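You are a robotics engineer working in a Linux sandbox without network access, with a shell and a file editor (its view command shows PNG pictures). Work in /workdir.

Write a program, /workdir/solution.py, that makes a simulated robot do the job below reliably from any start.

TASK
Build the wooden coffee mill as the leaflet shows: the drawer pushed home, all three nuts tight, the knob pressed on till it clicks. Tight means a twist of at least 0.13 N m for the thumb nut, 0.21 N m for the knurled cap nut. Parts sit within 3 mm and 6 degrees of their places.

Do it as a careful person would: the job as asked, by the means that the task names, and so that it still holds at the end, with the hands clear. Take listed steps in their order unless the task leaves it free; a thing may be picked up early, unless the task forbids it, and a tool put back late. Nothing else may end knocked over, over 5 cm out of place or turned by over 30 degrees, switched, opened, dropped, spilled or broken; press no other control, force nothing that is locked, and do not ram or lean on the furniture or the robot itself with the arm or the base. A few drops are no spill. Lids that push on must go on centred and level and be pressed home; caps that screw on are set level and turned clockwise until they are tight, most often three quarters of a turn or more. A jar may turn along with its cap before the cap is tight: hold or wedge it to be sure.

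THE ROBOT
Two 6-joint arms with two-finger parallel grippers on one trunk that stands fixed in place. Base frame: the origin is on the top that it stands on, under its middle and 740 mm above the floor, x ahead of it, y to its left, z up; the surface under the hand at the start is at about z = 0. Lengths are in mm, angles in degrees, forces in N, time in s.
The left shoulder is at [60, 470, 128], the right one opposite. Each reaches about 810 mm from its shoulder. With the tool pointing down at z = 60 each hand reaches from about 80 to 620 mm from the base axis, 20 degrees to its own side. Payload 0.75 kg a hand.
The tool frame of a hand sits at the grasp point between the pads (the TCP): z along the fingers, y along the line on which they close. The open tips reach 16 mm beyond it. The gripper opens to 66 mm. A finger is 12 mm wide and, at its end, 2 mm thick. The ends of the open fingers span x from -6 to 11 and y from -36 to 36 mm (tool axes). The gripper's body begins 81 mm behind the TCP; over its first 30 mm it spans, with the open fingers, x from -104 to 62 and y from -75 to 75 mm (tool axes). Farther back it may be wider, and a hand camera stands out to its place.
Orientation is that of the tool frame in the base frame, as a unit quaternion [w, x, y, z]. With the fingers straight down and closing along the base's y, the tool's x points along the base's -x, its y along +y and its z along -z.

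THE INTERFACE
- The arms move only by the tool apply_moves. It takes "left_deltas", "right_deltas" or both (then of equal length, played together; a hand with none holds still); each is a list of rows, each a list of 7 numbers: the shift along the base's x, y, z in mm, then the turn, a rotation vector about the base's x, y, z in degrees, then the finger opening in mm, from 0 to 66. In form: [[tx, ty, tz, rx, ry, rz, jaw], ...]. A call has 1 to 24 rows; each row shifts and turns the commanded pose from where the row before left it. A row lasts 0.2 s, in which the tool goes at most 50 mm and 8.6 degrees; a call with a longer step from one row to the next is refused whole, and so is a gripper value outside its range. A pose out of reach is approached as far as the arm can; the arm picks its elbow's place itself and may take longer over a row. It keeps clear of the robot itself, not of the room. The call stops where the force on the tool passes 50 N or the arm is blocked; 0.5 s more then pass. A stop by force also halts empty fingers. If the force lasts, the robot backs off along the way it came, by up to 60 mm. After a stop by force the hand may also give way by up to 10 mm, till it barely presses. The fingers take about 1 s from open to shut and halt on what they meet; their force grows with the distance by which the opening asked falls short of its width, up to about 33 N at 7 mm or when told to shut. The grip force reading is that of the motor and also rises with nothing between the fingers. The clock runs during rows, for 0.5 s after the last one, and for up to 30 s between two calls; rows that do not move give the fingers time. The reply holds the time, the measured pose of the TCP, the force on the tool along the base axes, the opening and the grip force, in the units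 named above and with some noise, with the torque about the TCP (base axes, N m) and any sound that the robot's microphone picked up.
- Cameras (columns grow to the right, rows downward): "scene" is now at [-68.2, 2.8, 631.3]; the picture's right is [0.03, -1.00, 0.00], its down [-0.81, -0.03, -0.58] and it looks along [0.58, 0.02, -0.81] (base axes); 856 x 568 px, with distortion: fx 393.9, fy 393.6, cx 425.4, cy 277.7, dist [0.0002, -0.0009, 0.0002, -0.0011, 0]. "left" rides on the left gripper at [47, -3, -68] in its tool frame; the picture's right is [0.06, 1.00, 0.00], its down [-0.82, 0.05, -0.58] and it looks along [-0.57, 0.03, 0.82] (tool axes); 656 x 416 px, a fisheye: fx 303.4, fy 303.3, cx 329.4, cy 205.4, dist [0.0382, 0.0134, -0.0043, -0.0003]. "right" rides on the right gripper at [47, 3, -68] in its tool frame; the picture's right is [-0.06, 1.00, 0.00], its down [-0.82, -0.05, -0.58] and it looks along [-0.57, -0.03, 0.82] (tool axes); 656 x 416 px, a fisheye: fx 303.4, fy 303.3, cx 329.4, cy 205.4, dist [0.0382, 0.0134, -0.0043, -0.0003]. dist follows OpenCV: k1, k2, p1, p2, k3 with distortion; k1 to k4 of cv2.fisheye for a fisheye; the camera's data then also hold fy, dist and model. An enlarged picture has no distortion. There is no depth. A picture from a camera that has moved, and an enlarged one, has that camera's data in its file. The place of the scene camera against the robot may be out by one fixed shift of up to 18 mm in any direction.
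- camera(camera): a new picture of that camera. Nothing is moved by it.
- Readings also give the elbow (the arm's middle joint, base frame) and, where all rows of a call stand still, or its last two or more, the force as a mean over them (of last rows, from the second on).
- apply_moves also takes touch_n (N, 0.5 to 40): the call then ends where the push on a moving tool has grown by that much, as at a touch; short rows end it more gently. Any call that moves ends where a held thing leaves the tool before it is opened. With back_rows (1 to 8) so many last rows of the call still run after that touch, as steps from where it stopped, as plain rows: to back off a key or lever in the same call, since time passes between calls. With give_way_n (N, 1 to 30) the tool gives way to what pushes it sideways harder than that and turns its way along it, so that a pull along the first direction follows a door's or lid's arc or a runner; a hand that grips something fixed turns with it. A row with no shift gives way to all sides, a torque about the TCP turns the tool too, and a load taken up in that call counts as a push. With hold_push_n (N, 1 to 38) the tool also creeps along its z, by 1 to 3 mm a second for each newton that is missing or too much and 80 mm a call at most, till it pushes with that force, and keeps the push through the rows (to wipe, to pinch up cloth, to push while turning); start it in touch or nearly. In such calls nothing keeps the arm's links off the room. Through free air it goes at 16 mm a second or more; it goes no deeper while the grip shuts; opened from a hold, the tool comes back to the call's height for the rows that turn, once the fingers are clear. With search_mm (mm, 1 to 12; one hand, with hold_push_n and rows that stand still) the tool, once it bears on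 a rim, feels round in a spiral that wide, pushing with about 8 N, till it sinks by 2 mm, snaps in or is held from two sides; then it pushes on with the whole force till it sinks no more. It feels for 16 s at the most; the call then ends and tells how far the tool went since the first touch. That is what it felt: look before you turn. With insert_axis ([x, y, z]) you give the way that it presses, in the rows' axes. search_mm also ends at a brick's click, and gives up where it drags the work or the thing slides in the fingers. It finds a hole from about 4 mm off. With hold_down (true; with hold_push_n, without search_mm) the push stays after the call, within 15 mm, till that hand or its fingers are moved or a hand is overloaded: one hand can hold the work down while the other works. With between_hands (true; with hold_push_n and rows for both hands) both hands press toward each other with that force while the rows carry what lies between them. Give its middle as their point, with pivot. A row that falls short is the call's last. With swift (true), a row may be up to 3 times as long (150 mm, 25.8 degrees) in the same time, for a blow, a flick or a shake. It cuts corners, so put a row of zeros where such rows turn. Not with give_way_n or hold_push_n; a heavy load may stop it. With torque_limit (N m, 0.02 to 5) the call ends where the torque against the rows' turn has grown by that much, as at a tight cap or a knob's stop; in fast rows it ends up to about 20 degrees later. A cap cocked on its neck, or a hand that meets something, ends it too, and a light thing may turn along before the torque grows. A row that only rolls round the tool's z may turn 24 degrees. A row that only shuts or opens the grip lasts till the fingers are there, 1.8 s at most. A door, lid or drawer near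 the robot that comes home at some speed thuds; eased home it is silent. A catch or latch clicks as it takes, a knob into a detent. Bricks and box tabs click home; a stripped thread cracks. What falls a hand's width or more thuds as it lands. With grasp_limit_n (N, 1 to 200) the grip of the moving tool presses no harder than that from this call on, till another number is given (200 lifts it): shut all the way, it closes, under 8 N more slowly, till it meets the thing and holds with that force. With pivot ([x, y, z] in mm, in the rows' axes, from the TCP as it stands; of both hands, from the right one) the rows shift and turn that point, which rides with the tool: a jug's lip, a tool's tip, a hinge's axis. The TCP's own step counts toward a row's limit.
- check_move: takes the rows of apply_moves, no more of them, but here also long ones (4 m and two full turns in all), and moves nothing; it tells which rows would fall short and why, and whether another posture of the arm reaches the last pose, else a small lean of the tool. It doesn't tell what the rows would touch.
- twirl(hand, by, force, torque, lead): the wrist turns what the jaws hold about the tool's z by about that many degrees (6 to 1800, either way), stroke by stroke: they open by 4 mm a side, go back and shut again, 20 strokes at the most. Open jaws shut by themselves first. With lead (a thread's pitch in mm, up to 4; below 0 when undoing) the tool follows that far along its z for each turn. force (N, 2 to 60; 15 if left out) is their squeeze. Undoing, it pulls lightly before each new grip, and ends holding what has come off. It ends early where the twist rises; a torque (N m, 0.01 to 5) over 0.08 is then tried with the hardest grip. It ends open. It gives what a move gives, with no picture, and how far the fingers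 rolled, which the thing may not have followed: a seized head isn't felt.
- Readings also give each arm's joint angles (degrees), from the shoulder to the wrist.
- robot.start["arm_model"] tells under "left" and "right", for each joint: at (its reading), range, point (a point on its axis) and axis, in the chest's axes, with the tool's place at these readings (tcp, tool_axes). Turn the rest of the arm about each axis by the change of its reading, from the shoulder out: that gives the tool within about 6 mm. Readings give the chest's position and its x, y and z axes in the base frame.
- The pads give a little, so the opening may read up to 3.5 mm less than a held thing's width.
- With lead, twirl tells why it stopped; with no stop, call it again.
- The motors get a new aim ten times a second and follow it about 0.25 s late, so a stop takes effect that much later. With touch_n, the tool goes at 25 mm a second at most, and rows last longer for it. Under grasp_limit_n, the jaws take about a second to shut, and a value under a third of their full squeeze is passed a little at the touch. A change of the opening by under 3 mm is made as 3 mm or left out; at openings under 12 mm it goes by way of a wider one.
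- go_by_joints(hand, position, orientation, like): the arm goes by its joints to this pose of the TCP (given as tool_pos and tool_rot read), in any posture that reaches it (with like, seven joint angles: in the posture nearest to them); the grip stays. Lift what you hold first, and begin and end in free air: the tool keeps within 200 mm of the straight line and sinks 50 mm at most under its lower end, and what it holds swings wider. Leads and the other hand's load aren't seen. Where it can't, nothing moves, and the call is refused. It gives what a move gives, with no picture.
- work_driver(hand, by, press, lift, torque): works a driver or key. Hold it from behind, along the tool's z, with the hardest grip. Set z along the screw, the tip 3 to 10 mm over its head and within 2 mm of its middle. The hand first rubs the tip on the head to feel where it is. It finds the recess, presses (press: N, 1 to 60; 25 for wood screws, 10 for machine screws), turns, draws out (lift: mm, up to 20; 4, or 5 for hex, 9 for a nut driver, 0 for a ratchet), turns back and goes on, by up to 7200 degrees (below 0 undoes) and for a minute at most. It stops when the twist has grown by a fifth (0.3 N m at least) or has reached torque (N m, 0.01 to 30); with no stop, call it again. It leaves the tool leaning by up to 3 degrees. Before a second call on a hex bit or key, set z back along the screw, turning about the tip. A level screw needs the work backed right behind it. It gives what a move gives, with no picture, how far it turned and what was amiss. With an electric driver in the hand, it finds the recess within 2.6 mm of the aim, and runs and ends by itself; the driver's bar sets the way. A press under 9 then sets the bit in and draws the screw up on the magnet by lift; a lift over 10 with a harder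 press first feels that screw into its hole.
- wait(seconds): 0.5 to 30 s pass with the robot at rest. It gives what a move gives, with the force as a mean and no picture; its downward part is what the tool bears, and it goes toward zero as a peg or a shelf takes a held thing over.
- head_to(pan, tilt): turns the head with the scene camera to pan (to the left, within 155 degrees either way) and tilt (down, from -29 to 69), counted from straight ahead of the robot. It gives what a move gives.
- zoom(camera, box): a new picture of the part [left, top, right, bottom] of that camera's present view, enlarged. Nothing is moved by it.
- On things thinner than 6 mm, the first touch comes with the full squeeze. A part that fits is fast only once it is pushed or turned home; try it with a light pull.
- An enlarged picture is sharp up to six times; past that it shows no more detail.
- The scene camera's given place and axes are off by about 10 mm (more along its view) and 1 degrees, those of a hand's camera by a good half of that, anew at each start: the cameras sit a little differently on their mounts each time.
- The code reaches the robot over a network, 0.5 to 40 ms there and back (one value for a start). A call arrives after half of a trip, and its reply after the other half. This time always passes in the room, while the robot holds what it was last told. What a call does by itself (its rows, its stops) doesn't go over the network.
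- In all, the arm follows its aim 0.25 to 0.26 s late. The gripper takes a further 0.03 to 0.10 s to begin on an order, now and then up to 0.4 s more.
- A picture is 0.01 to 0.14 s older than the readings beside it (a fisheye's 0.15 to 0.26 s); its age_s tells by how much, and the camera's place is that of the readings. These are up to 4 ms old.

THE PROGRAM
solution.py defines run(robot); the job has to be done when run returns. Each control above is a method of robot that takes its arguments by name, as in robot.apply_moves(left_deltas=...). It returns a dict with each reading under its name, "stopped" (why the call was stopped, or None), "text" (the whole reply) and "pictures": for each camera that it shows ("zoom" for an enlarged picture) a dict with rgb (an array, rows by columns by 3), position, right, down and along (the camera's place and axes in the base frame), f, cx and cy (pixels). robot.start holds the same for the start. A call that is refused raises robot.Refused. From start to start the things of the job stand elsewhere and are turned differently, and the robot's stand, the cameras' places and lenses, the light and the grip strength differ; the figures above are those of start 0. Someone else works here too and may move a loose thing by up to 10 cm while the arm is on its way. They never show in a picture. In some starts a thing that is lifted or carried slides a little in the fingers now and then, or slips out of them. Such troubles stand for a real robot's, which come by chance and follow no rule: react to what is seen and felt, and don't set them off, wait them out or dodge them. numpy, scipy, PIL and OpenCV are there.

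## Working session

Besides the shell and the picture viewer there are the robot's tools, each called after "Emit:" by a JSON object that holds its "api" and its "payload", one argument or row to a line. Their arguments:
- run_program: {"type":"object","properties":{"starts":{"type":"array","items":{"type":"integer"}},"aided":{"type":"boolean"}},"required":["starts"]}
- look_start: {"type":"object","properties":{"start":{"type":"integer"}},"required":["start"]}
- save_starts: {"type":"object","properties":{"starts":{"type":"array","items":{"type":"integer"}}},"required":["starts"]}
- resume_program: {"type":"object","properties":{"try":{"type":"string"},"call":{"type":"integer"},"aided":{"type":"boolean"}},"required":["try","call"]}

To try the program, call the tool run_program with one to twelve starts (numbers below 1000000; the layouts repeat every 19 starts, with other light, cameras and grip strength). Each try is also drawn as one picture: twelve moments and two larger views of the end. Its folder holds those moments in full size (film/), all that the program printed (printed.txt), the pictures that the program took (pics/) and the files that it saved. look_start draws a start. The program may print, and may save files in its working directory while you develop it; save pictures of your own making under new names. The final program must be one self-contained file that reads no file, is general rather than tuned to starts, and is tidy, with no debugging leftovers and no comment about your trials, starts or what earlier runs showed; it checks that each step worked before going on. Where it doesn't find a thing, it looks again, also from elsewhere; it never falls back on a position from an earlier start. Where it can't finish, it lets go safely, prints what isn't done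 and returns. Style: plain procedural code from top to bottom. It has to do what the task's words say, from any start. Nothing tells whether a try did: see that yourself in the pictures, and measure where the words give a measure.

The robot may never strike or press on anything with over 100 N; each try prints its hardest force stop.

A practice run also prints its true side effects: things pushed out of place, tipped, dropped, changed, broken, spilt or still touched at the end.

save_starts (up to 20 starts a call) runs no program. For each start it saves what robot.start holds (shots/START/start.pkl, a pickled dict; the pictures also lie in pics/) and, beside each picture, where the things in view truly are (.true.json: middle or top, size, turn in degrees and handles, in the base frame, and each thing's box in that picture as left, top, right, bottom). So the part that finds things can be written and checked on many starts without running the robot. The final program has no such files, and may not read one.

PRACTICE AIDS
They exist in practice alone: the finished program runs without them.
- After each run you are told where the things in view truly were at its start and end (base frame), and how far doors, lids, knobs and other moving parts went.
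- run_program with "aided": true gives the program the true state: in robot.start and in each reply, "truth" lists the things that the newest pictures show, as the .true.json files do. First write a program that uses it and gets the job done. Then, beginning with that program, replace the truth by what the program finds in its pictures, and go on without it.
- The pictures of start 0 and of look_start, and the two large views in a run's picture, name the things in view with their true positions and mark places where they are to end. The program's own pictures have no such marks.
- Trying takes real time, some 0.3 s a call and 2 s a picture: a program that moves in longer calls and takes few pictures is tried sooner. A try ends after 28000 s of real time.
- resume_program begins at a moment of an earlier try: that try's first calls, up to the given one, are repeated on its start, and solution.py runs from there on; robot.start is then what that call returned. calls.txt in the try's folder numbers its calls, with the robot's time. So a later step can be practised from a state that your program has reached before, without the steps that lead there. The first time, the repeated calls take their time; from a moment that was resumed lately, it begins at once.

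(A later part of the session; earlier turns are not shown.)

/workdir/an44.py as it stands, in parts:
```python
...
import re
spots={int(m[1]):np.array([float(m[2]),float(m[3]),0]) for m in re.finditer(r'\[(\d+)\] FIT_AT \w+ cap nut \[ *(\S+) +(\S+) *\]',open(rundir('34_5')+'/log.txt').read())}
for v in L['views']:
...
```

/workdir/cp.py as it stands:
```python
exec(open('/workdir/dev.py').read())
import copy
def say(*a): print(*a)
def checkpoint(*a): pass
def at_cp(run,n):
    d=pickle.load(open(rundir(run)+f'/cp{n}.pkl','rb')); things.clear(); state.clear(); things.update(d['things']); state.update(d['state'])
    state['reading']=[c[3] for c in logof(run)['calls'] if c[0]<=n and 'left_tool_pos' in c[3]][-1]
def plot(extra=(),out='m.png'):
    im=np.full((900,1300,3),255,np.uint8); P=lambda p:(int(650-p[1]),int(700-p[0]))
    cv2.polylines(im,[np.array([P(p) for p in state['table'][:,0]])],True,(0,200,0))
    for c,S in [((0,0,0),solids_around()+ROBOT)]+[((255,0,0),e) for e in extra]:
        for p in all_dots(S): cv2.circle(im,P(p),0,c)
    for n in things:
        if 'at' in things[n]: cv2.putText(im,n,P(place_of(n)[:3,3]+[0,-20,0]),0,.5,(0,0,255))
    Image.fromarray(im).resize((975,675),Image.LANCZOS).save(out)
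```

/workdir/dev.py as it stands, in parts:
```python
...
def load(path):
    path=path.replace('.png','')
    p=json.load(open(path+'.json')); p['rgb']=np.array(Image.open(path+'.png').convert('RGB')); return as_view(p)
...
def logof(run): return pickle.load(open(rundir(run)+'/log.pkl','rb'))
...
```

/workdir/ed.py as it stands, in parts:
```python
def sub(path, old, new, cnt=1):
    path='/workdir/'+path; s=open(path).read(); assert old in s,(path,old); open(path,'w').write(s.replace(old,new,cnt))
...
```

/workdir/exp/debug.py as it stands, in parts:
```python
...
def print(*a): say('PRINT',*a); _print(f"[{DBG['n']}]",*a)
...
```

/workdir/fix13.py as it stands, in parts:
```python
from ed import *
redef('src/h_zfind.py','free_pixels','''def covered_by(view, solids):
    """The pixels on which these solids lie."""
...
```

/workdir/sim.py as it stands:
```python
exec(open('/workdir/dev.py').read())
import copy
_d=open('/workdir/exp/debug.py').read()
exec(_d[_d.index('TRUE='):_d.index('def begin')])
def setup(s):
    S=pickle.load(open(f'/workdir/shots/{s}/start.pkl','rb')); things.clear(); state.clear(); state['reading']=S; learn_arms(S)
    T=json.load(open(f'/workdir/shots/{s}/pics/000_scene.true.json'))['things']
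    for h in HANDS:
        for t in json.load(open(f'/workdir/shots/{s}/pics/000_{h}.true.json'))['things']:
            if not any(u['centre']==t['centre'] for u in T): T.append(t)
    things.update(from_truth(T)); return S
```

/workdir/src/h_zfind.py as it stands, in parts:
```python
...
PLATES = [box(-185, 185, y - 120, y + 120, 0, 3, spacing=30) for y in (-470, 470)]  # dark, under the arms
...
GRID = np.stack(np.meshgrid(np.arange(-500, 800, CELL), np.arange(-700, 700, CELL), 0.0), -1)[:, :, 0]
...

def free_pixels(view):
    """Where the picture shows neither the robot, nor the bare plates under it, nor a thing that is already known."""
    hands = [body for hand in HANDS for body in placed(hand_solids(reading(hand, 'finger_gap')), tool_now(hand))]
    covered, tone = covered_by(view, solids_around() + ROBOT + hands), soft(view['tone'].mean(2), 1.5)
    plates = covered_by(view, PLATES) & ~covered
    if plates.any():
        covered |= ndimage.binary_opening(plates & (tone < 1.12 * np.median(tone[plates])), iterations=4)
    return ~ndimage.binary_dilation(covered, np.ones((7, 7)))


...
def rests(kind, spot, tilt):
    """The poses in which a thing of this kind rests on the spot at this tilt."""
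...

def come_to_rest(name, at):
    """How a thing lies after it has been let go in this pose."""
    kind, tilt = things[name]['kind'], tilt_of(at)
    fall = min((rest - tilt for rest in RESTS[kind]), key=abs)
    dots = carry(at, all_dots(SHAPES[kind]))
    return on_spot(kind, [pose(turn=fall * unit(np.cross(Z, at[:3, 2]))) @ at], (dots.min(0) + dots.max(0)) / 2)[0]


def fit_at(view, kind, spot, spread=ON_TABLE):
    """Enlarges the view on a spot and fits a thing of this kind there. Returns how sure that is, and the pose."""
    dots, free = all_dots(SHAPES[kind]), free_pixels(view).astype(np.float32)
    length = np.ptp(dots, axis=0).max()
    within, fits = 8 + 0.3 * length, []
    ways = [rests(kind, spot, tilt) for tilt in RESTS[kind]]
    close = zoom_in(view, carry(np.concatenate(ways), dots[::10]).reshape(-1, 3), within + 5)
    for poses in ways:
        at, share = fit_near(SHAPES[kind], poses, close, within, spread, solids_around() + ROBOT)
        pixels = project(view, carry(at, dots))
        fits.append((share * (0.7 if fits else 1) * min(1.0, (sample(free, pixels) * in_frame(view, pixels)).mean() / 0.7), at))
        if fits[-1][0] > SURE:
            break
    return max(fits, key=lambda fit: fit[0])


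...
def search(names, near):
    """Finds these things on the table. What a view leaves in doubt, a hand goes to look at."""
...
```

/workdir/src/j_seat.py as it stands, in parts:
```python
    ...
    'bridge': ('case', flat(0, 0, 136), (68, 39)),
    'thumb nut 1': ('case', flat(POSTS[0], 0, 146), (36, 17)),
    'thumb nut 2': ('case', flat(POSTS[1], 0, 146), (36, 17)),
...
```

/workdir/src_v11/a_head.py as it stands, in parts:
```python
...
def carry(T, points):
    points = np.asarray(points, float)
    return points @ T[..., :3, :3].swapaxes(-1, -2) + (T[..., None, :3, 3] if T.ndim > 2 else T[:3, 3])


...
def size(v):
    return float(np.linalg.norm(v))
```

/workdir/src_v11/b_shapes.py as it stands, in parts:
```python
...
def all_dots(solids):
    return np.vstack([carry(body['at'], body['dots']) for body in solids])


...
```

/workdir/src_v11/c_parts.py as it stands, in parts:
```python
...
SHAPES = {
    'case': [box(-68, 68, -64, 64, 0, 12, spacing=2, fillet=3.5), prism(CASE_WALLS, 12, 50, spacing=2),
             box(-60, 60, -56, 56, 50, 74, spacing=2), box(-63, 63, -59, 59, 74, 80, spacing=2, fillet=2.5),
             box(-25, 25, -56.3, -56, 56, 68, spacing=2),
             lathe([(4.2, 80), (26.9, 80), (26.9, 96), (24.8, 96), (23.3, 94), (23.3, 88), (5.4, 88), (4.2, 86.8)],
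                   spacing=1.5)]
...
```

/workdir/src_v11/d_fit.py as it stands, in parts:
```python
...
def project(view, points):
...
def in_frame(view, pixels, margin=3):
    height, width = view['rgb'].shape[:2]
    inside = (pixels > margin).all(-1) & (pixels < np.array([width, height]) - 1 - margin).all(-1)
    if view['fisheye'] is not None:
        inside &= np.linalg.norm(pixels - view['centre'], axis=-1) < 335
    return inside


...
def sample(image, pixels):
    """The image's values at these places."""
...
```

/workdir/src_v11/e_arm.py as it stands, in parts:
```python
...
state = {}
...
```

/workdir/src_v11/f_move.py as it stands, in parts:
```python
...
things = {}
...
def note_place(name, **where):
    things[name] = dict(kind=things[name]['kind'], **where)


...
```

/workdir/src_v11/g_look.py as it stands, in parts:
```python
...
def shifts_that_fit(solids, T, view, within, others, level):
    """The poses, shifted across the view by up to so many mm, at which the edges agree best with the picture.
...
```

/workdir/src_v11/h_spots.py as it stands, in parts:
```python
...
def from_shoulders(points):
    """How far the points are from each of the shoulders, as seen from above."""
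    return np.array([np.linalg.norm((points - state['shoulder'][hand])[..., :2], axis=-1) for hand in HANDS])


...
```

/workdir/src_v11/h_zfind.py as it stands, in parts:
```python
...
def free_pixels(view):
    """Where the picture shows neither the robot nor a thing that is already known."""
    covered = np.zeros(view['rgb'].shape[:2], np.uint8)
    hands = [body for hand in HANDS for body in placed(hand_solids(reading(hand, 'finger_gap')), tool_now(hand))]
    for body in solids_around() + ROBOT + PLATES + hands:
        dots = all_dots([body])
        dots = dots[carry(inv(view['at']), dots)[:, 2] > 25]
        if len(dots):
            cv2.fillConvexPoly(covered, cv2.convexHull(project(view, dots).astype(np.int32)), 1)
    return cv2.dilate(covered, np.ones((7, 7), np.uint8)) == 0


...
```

View /workdir/m.png

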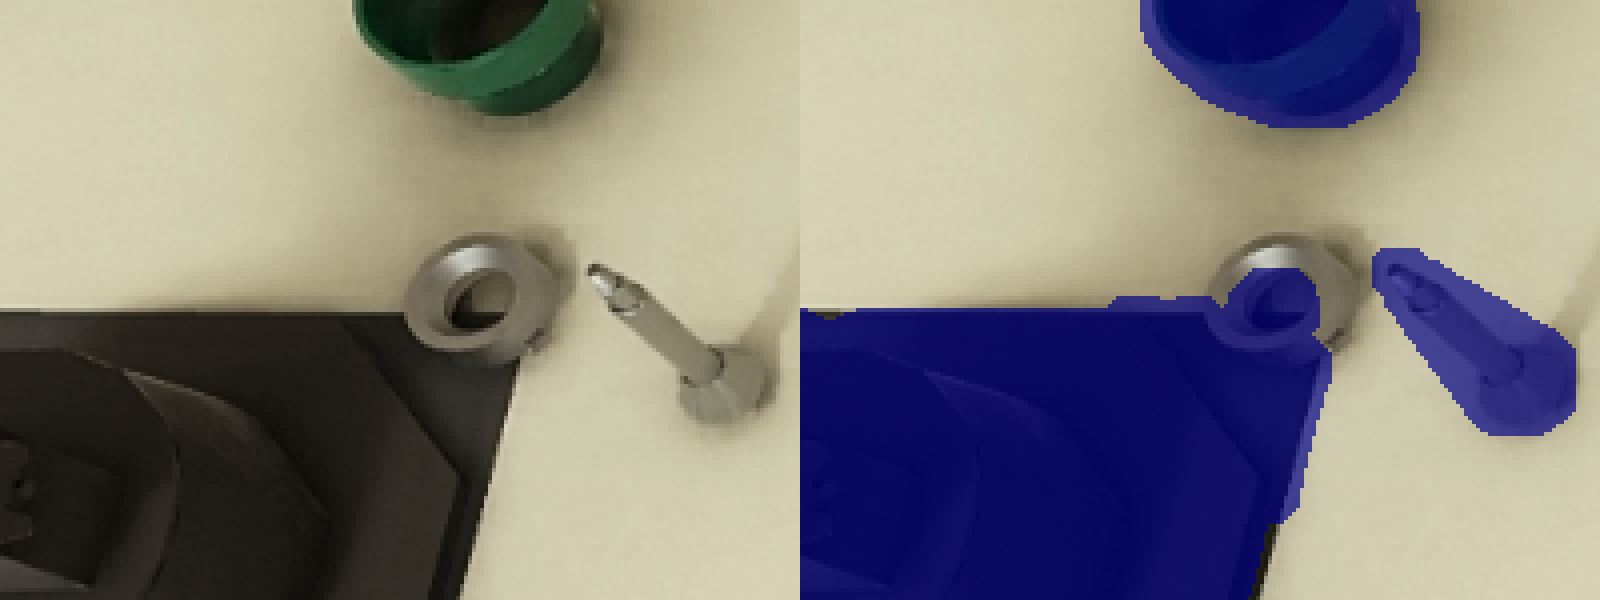

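```bash
cd /workdir && cat an22.py; cat sc.py | head -30
```

```text
from sc import *
import sim
sim.DBG=DBG={}; ims=[]
for s in map(int,sys.argv[1:]):
    d=scene(f'029_start{s}'); setup(s); TR=copy.deepcopy(things); things.clear(); learn_table(); things['leaflet']=dict(kind='leaflet')
    sim.tool_now=lambda h: pointing(state['shoulder'][h]*[1,1,0]+[260,0,230],0,10)
    W=dict(as_view(d['whole']),camera='scene'); sim.ask=lambda c,camera,box: dict(pictures=dict(zoom=fake_zoom(d,box)))
    t=time.time(); at,sc=fit_leaflet(W); print('START',s,'leaflet %.2f'%sc,gap(at,TR['leaflet']['at'])[[0,1,5]] if 'leaflet' in TR else '','%.0fs'%(time.time()-t))
    if sc>.55: things['leaflet']=dict(kind='leaflet',at=at)
    for kind in list(TINTS)[:8]+list(TINTS)[7:]:
        t=time.time(); out=[]; fits=[]
        for i,(sco,spot) in enumerate(likely_spots(W,kind)):
            sh,at=fit_at(W,kind,spot,(30,30,30,3,3,20) if kind=='case' else ON_TABLE); fits.append((sh,at))
            mid=all_dots(SHAPES[kind]).mean(0); tr=min((v['at'] for v in TR.values() if v['kind']==kind),key=lambda T:size(carry(T,mid)-carry(at,mid)))
            e=size(carry(tr,mid)-carry(at,mid)); tl=tilt_of(inv(tr)@at); yw=abs(wrap(yaw_of(inv(tr)@at),{'case':180,'shaft':1}.get(kind,PERIOD.get(kind,1))))
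            if e>7 and kind!='case' and (sh>.17): ims.append(cv2.putText(cv2.resize(draw(zoom_in(W,carry(at,all_dots(SHAPES[kind])),30),[(SHAPES[kind],at)],solids_around()+ROBOT),(260,260),interpolation=cv2.INTER_AREA),f'{s} {kind} #{i} {sh:.2f}',(3,15),0,.55,(255,255,0),2))
            if sh>.15 or e<(45 if kind=='case' else 12): out.append(f"#{i} {'OK' if e<(45 if kind=="case" else 7) else "x%d"%min(e,99)}{'(tilt %d yaw %d)'%(tl,yw) if e<15 and max(tl,yw)>10 else ''} {sco*100:.1f}/{sh*100:.0f}")
        print('  ',kind,', '.join(out),end=' |')
        if fits:
            sh,at=max(fits,key=lambda f:f[0])
            if kind=='case':
                K=TR['case']['at']@flat(0,0,0,180*round(yaw_of(inv(TR['case']['at'])@at)/180))@inv(at); W['at']=K@W['at']; at=K@at
                if 'at' in things['leaflet']: things['leaflet']['at']=fit_leaflet(W)[0]
            if sh>.2: things[kind+(' 2' if kind in things else '')]=dict(kind=kind,at=at)
    print()
pickle.dump(ims,open(f'ims{sys.argv[1]}.pkl','wb'))
from sim import *
def scene(run):
    d=pickle.load(open(f'/workdir/runs/{run}/scene.pkl','rb'))
    for p in [d['whole']]+d['zooms']+d['pans']: p['rgb']=cv2.imdecode(p['rgb'],1)
    return d
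def fake_zoom(d,box):
    W=as_view(d['whole']); k=min(856/(box[2]-box[0]),568/(box[3]-box[1]))
    w,h=int((box[2]-box[0])*k),int((box[3]-box[1])*k)
    p=dict(d['whole'],f=W['f']*k,cx=(W['centre'][0]-box[0]+.5)*k-.5,cy=(W['centre'][1]-box[1]+.5)*k-.5,rgb=np.zeros((h,w,3),np.uint8))
    v=as_view(p); pts=v['at'][:3,3]+500*rays_through(v,np.stack(np.meshgrid(np.arange(w),np.arange(h)),-1))
    for z in d['zooms']:
        if 'v' not in z: z['v']=as_view(z); z['v'].pop('tone')
        c=project(z['v'],pts[::8,::8])
        if in_frame(z['v'],c,-10).any():
            u=project(z['v'],pts); m=in_frame(z['v'],u,1); p['rgb'][m]=sample(z['rgb'],u[m])
    return p
```

```bash
cd /workdir && cp src_v11/h_zfind.py src/h_zfind.py && cat > fix14.py <<'E'
from ed import *
sub('src/h_zfind.py','def come_to_rest(name, at):','''def outlined_spots(view, kind):
    """Places where the view shows the edges of such a thing standing upright, whatever its colour and surroundings."""
    unknown, found = free_pixels(view, []).astype(np.float32), []
    spots = GRID[::32, ::32].reshape(-1, 3)
    for spot in spots[in_frame(view, project(view, spots)) & (from_shoulders(spots).min(0) < 700)]:
        for score, at, _ in shifts_that_fit(SHAPES[kind], rests(kind, spot, 0)[0], view, 45, [], True):
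            pixels = project(view, carry(at, all_dots(SHAPES[kind])))
            found.append((score * (sample(unknown, pixels) * in_frame(view, pixels)).mean(), at[:3, 3] * [1, 1, 0]))
    for _ in range(3):
        if found:
            best = max(found, key=lambda entry: entry[0])
            found = [entry for entry in found if size(entry[1] - best[1]) > 20]
            yield best


def come_to_rest(name, at):''')
sub('src/h_zfind.py','def free_pixels(view):','def free_pixels(view, plates=PLATES):')
sub('src/h_zfind.py','ROBOT + PLATES + hands','ROBOT + plates + hands')
sub('src/h_zfind.py','all_dots(SHAPES[kind]), free_pixels(view).astype','all_dots(SHAPES[kind]), free_pixels(view, []).astype')
E
python3 fix14.py; cat > an48.py <<'E'
from cp import *
import re
for d in sorted(glob.glob('runs/036_*')):
    run='36_'+d.split('start')[1]; n=int(re.search(r'\[(\d+)\] CHECKPOINT surveyed',open(d+'/log.txt').read())[1])
    at_cp(run,n); L=logof(run); k=[c[0] for c in L['calls'] if c[1]=='head_to'][1]
    state['reading']=[c[3] for c in L['calls'] if c[0]<=k and 'left_tool_pos' in c[3]][-1]
    fs=[f for f in sorted(glob.glob(d+'/pics/0*_scene.png'))[1:] if abs(json.load(open(f[:-3]+'json'))['along'][1])<.1]
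    v=load(fs[0]); v=dict(v,camera='scene',at=v['at']@state['head']); out=[]
    for name in('ring','cap nut','shaft','thumb nut 1','collar','wheel','hopper'):
        keep=things[name]; note_place(name,near=0*Z); t=time.time()
        r=[(s,size((p-keep['at'][:3,3])[:2])) for s,p in outlined_spots(v,keep['kind'])]; things[name]=keep
        out.append(name[:4]+' '+' '.join(('*%.2f' if e<12 else '%.2f')%s for s,e in r[:2]).replace('0.','.'))
    print(run,' | '.join(out),'%.1fs'%(time.time()-t))
E
python3 an48.py
```

```text
36_26 ring *.51 .30 | cap  *.59 .35 | shaf *.36 .34 | thum *.60 .28 | coll *.80 .34 | whee *.48 .21 | hopp *.68 .40 3.3s
36_29 ring *.54 .27 | cap  *.74 .61 | shaf .42 .40 | thum *.69 .41 | coll *.73 .43 | whee .35 .23 | hopp *.74 .50 3.5s
36_30 ring *.55 .29 | cap  *.70 .42 | shaf .39 .38 | thum *.71 .37 | coll *.79 .48 | whee .25 .24 | hopp *.79 .53 3.2s
36_32 ring .27 .26 | cap  .62 .40 | shaf .42 .38 | thum *.80 .34 | coll *.80 .35 | whee *.46 .28 | hopp *.75 .46 3.3s
36_33 ring *.63 .28 | cap  *.69 .38 | shaf .43 .40 | thum *.72 .33 | coll *.77 .34 | whee *.42 .25 | hopp *.71 .44 3.5s
36_34 ring *.50 .25 | cap  .56 *.50 | shaf .34 .34 | thum *.71 .44 | coll *.85 .44 | whee *.58 .23 | hopp *.74 .29 3.4s
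36_35 ring *.49 .27 | cap  *.74 .38 | shaf .39 .38 | thum *.52 .33 | coll *.80 .36 | whee *.55 .23 | hopp *.71 .33 2.9s
36_36 ring *.53 .22 | cap  *.36 .35 | shaf .36 .26 | thum *.67 .33 | coll *.83 .33 | whee *.36 .18 | hopp *.67 .36 3.0s
36_37 ring *.53 .31 | cap  *.76 .39 | shaf *.47 .40 | thum *.69 .37 | coll *.86 .33 | whee *.48 .24 | hopp *.77 .40 3.1s
36_38 ring *.60 .24 | cap  .40 .39 | shaf .39 .38 | thum *.70 .37 | coll *.85 .39 | whee *.47 .24 | hopp *.70 .43 3.2s
36_45 ring *.48 .24 | cap  *.51 .36 | shaf .38 .38 | thum *.66 .30 | coll *.79 .35 | whee *.45 .22 | hopp *.69 .43 3.3s
36_46 ring *.64 .24 | cap  .61 .52 | shaf .45 .35 | thum *.68 .49 | coll *.70 .55 | whee *.55 .30 | hopp *.65 .40 3.1s
```

```bash
cd /workdir && ls && wc -l src/* && cat src/h_zfind.py
```

```text
an1.py
an10.py
an11.py
an12.py
an13.py
an14.py
an15.py
an16.py
an17.py
an18.py
an19.py
an2.py
an20.py
an21.py
an22.py
an23.py
an24.py
an25.py
an26.py
an27.py
an28.py
an29.py
an3.py
an30.py
an31.py
an32.py
an4.py
an40.py
an41.py
an42.py
an43.py
an44.py
an45.py
an46.py
an47.py
an48.py
an8.py
an9.py
build.sh
chk.py
cp.py
dev.py
dump.py
ed.py
exp
final.sh
fix1.py
fix10.py
fix11.py
fix12.py
fix13.py
fix14.py
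fix2.py
fix3.py
fix4.py
fix5.py
fix6.py
fix7.py
fix8.py
fix9.py
g1.py
g10.py
g11.py
g12.py
g13.py
g2.py
g3.py
g4.py
g5.py
g6.py
g7.py
g8.py
g9.py
ims0.pkl
ims1.pkl
ims4.pkl
ims5.pkl
k1.py
kin.py
kin5.pkl
leaf.npy
lg.py
lv.py
m.png
m2.png
m3.png
m4.png
mont.py
o1.txt
o2.txt
pics
rel.py
rings.pkl
rings2.pkl
runs
sc.py
shots
sim.py
solution.py
src
src_v10
src_v11
src_v4
src_v7
src_v8
src_v9
start0
t.py
t1.py
    82 src/a_head.py
   183 src/b_shapes.py
    98 src/c_parts.py
   140 src/d_fit.py
   175 src/e_arm.py
   186 src/f_move.py
   183 src/g_look.py
   132 src/h_plan.py
   121 src/h_spots.py
   276 src/h_zfind.py
   133 src/i_pick.py
   346 src/j_seat.py
   277 src/k_nuts.py
   159 src/l_place.py
  2491 total
# ---------------------------------------------------------------- finding things on the table
# A tint is a colour against the table's, in logarithms: how bright, how much redder than green, greener than blue.

BARE, IRON, STEEL = (-0.1, 0, 0), (-1.45, 0.04, 0.04), (-0.35, 0, 0.02)
TINTS = {'case': IRON, 'drawer': (-0.9, 0.37, 0.43), 'hopper': (-1.2, -0.5, 0.3), 'bridge': IRON, 'crank': IRON,
         'wheel': (-1.2, 1.1, 0.4), 'collar': (-0.8, -0.35, -0.45), 'thumb nut': (-0.7, 0.2, 0.95),
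         'knob': (-0.95, 0.3, 0.25), 'ring': STEEL, 'shaft': STEEL, 'block': (-0.2, 0.07, 0.28), 'cap nut': STEEL}
RESTS = {'case': [0], 'drawer': [0, 90, 180, 270], 'hopper': [0, 75, 180], 'bridge': [0], 'crank': [0, 90, 270],
         'knob': [83, 0, 180], 'ring': [0, 90, 180], 'shaft': [0, 96], 'cap nut': [0, 90, 180], 'thumb nut': [0, 90],
         'collar': [0, 90], 'wheel': [0, 90], 'block': [0, 90]}  # the tilts at which things can lie
PLATES = [box(-185, 185, y - 120, y + 120, 0, 3, spacing=30) for y in (-470, 470)]  # dark, under the arms
PANS = (0, 70, -70, 140, -140)
CELL = 2.5
GRID = np.stack(np.meshgrid(np.arange(-500, 800, CELL), np.arange(-700, 700, CELL), 0.0), -1)[:, :, 0]

# How dark the leaflet is, from 0 to 9, in squares of 15 mm: twenty rows from its top down.
INK = """
0445445443345554246330000000 1222233221231122221222100021 2000342001530002220023300052 0010000100000100011200014300
0286200443000310034421048800 0799501554002551145543048720 0688403853002431255455354551 1012011111120111333334432221
3000221001530004420015410021 0032000100000000000000001200 0043000241010420003810004200 0355200454023210030300015410
0343100443025453145421024310 1011111010113223122343112100 4000333001600000400111113000 0000000000000046200003889300
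0021000170000078500003979300 0021010050000399800003979400 1134321220000398600002787300 2343123111111113111111121111
"""


def free_pixels(view, plates=PLATES):
    """Where the picture shows neither the robot nor a thing that is already known."""
    covered = np.zeros(view['rgb'].shape[:2], np.uint8)
    hands = [body for hand in HANDS for body in placed(hand_solids(reading(hand, 'finger_gap')), tool_now(hand))]
    for body in solids_around() + ROBOT + plates + hands:
        dots = all_dots([body])
        dots = dots[carry(inv(view['at']), dots)[:, 2] > 25]
        if len(dots):
            cv2.fillConvexPoly(covered, cv2.convexHull(project(view, dots).astype(np.int32)), 1)
    return cv2.dilate(covered, np.ones((7, 7), np.uint8)) == 0


def on_grid(view, image, height):
    """The image as it would lie on a level at this height; zero where the view doesn't reach."""
    pixels = project(view, GRID + height * Z)
    return sample(image.astype(np.float32), pixels) * in_frame(view, pixels)


def soft(image, width):
    return cv2.GaussianBlur(image, (0, 0), width)


def cells_in(outline):
    mask = np.zeros(GRID.shape[:2], np.uint8)
    return cv2.fillConvexPoly(mask, cv2.convexHull(((outline - GRID[0, 0, :2]) / CELL).astype(np.int32)), 1) > 0


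def likeness(tints, tint):
    return np.exp(-0.5 * (((tints - tint) / [0.45, *[0.06 + 0.25 * size(tint[1:])] * 2]) ** 2).sum(-1))


def chart(view):
    """What a view shows of the table: its free pixels, their tints and slopes, and the cells that lie on the table."""
    free = free_pixels(view)
    bare = (on_grid(view, free, 0) > 0.9) & cells_in(state['table'])
    if bare.sum() < 300:
        return None
    logs = np.log(view['rgb'].astype(np.float32) + 12)
    red, green, blue = np.moveaxis(logs - np.median(sample(logs, project(view, GRID[bare])), 0), -1, 0)
    tints = np.dstack([(red + green + blue) / 3, red - green, green - blue])
    slopes = np.array([cv2.Sobel(soft(logs, 1.0), cv2.CV_32F, dx, 1 - dx) / 8 for dx in (1, 0)])
    slopes /= np.sqrt((slopes ** 2).sum((0, 3)) + 0.05 ** 2)[..., None]
    patches = ndimage.label(on_grid(view, likeness(tints, BARE) * ((slopes ** 2).sum((0, 3)) < 0.3), 0) > 0.3)[0]
    top = bare | np.isin(patches, patches[bare & (patches > 0)])
    top = cells_in(GRID[top, :2]) & (from_shoulders(GRID).min(0) < 660)
    if place_of('leaflet') is not None:
        top &= carry(inv(place_of('leaflet')), GRID)[..., 1] < 80
    return free, tints, slopes, top


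def likely_spots(view, kind):
    """Places where the view shows a patch of this kind's tint and size, with edges all round and table beyond."""
    charted, dots = chart(view), all_dots(SHAPES[kind])
    if charted is None:
        return []
    free, tints, slopes, top = charted
    height, width = dots[:, 2].max() / 2, np.ptp(dots, axis=0)[:2].max() / 3 / CELL
    xx, yy, xy = (soft(on_grid(view, (slopes[i] * slopes[j]).sum(-1) * free, height), width)
                  for i, j in ((0, 0), (1, 1), (0, 1)))
    table, seen = (soft(on_grid(view, image * free, height), 2 * width + 6) for image in (likeness(tints, BARE), 1))
    score = soft(on_grid(view, likeness(tints, TINTS[kind]) * free, height), width) * (table / (seen + 0.05)) ** 2
    score *= np.sqrt(np.abs(xx + yy - 0.9 * np.hypot(xx - yy, 2 * xy))) * (0.15 + 0.85 * top)
    score *= from_shoulders(GRID).min(0) < 740
    peaks = (score == ndimage.maximum_filter(score, int(2 * width) + 9)) & (score > max(0.004, 0.2 * score.max()))
    return sorted(zip(score[peaks], GRID[peaks]), key=lambda peak: -peak[0])[:5]


def on_spot(kind, poses, spot):
    """The poses shifted so that a thing of this kind touches the table, with its middle over the spot."""
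    poses = np.array(poses)
    dots = carry(poses, all_dots(SHAPES[kind]))
    poses[:, :2, 3] += spot[:2] - (dots.min(1) + dots.max(1))[:, :2] / 2
    poses[:, 2, 3] -= dots[..., 2].min(1)
    return poses


def rests(kind, spot, tilt):
    """The poses in which a thing of this kind rests on the spot at this tilt."""
    T = pose(turn=tilt * (X if kind == 'crank' else -Y))
    length = size(np.ptp(carry(T, all_dots(SHAPES[kind])), axis=0)[:2])
    yaws = FACETS.get(kind, [0])
    if tilt % 180 or kind in PERIOD:
        yaws = np.arange(0, 360 if tilt % 180 else PERIOD[kind], np.clip(800 / length, 5, 20))
    return on_spot(kind, [flat(0, 0, 0, yaw) @ T for yaw in yaws], spot)


def outlined_spots(view, kind):
    """Places where the view shows the edges of such a thing standing upright, whatever its colour and surroundings."""
    unknown, found = free_pixels(view, []).astype(np.float32), []
    spots = GRID[::32, ::32].reshape(-1, 3)
    for spot in spots[in_frame(view, project(view, spots)) & (from_shoulders(spots).min(0) < 700)]:
        for score, at, _ in shifts_that_fit(SHAPES[kind], rests(kind, spot, 0)[0], view, 45, [], True):
            pixels = project(view, carry(at, all_dots(SHAPES[kind])))
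            found.append((score * (sample(unknown, pixels) * in_frame(view, pixels)).mean(), at[:3, 3] * [1, 1, 0]))
    for _ in range(3):
        if found:
            best = max(found, key=lambda entry: entry[0])
            found = [entry for entry in found if size(entry[1] - best[1]) > 20]
            yield best


def come_to_rest(name, at):
    """How a thing lies after it has been let go in this pose."""
    kind, tilt = things[name]['kind'], tilt_of(at)
    fall = min((rest - tilt for rest in RESTS[kind]), key=abs)
    dots = carry(at, all_dots(SHAPES[kind]))
    return on_spot(kind, [pose(turn=fall * unit(np.cross(Z, at[:3, 2]))) @ at], (dots.min(0) + dots.max(0)) / 2)[0]


def fit_at(view, kind, spot, spread=ON_TABLE):
    """Enlarges the view on a spot and fits a thing of this kind there. Returns how sure that is, and the pose."""
    dots, free = all_dots(SHAPES[kind]), free_pixels(view, []).astype(np.float32)
    length = np.ptp(dots, axis=0).max()
    within, fits = 8 + 0.3 * length, []
    ways = [rests(kind, spot, tilt) for tilt in RESTS[kind]]
    close = zoom_in(view, carry(np.concatenate(ways), dots[::10]).reshape(-1, 3), within + 5)
    for poses in ways:
        at, share = fit_near(SHAPES[kind], poses, close, within, spread, solids_around() + ROBOT)
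        pixels = project(view, carry(at, dots))
        fits.append((share * (0.7 if fits else 1) * min(1.0, (sample(free, pixels) * in_frame(view, pixels)).mean() / 0.7), at))
        if fits[-1][0] > SURE:
            break
    return max(fits, key=lambda fit: fit[0])


def fit_leaflet(view):
    """The upright pose at which the leaflet's ink matches the picture best, and how well, up to 1."""
    sheet = np.stack(np.meshgrid(np.arange(-202.5, 203, 15), np.arange(284.5, -1, -15), 0.0), -1).reshape(-1, 3)
    ink = np.array([float(digit) for digit in INK if digit.isdigit()])
    sheet, dark = carry(SHAPES['leaflet'][0]['at'], sheet), -soft(view['tone'].mean(2), 3)

    def match(places, step):
        poses = np.tile(np.eye(4), (len(places), 1, 1))
        poses[:, :3, :3], poses[:, :2, 3] = euler('Z', [places[:, 2]]), places[:, :2]
        pixels = project(view, carry(poses, sheet[::step]))
        seen, values = in_frame(view, pixels), sample(dark, pixels)
        values = (values - (values * seen).sum(1, keepdims=True) / (seen.sum(1, keepdims=True) + 1e-9)) * seen
        return unit(values) @ unit(ink[::step] - ink[::step].mean())

    spots = GRID[::5, ::5].reshape(-1, 3)
    spots = spots[in_frame(view, project(view, spots)) & (np.linalg.norm(spots, axis=1) < 850)]
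    places = [np.c_[spots[:, :2], bearing(spots.T) - 90 + turn] for turn in range(-45, 46, 6)]
    scores = np.concatenate([match(some, 5) for some in places])
    steps = np.stack(np.meshgrid(*[np.arange(-2, 3)] * 3), -1).reshape(-1, 3) * [3, 3, 1.5]
    places = (np.vstack(places)[np.argsort(-scores)[:30], None] + steps).reshape(-1, 3)
    scores = match(places, 1)
    x, y, yaw = places[scores.argmax()]
    return flat(x, y, 0, yaw), scores.max()


def head_view(pan):
    for hand in HANDS:
        park(hand)
    ask('head_to', pan=pan, tilt=64)
    view = as_view(ask('camera', camera='scene')['pictures']['scene'])
    return dict(view, camera='scene', at=view['at'] @ state['head'])


def correct_head(view, seen, true):
    """Takes the head's camera to sit so that what it saw at one pose is at the other."""
    state['head'] = state['head'] @ inv(view['at']) @ true @ inv(seen) @ view['at']
    view['at'] = true @ inv(seen) @ view['at']


def find_case():
    for pan in PANS:
        view = head_view(pan)
        for _, spot in likely_spots(view, 'case'):
            share, at = fit_at(view, 'case', spot, (30, 30, 30, 3, 3, 20))
            if share > ENOUGH:
                note_place('case', at=flat(*at[:2, 3], 0, yaw_of(at)))
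                correct_head(view, at, place_of('case'))
                return view
    raise Failed('the case is nowhere to be seen')


def find_leaflet():
    best = 0.5
    for pan in PANS:
        at, match = fit_leaflet(head_view(pan))
        if match > best:
            best = match
            note_place('leaflet', at=at)
        if best > 0.75:
            return


def vantage_views(near):
    """One view of the table after another: from the head, and from the hands, beginning near this point."""
    yield head_view(0)
    yield from map(hand_view, lookouts(near, 260, 2))
    yield from map(head_view, PANS[1:])
    spots = table_spots(-60)
    while len(spots):
        near = spots[np.linalg.norm(spots - near, axis=1).argmin()]
        spots = spots[np.linalg.norm(spots - near, axis=1) > 220]
        yield from map(hand_view, lookouts(near, 260, 1))


def look_closer(name, point):
    if min(distance(body, carry(inv(body['at']), point)) for body in solids_around() + ROBOT) < 3:
        return
    for hand in lookouts(point, 200, 2, (15, 0, 30)):
        share, at = fit_at(hand_view(hand), things[name]['kind'], point)
        if share > FAIR:
            note_place(name, at=at)
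        if not FAIR / 2 < share <= FAIR:
            return


def search(names, near):
    """Finds these things on the table. What a view leaves in doubt, a hand goes to look at."""
    for number, view in enumerate(vantage_views(near)):
        doubts = []
        for name in missing(names):
            kind, guesses = things[name]['kind'], []
            for score, spot in likely_spots(view, kind):
                share, at = fit_at(view, kind, spot)
                if share > SURE and (number == 0 or view['camera'] in HANDS):
                    note_place(name, at=at)
                    break
                if share > 0.05:
                    guesses.append((score * share, share, name, carry(at, all_dots(SHAPES[kind]).mean(0))))
            doubts += sorted(guesses, key=lambda guess: -guess[0])[:2]
        for _, _, name, point in sorted(doubts, key=lambda doubt: -doubt[1]):
            if missing([name]):
                look_closer(name, point)
        if not missing(names) or number > 1 and not missing(SEATS):
            return
    raise Failed(f'the {missing(names)[0]} is nowhere to be seen')


def survey():
    """Finds everything on the table, and calibrates the cameras and the arms on the way."""
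    names = sorted([*SEATS, 'block'], key=lambda name: list(TINTS).index(name.rstrip(' 12')))
    things.update({name: dict(kind=name.rstrip(' 12')) for name in ['case', 'leaflet', *names]})
    for hand in HANDS:
        calibrate_mount(hand, state['robot'].start['pictures'][hand])
    for hand in HANDS:
        relax(hand)
    learn_table()
    view = find_case()
    find_leaflet()
    first = place_of('case')
    calibrate_arms()
    case = place_of('case')
    correct_head(view, min(spun(first, (0, 180)), key=lambda at: abs(gap(at, case)[5])), case)
    find_leaflet()
    learn_table()
    search(names, case[:3, 3] + 120 * unit(case[:3, 3]))
    learn_table()
```

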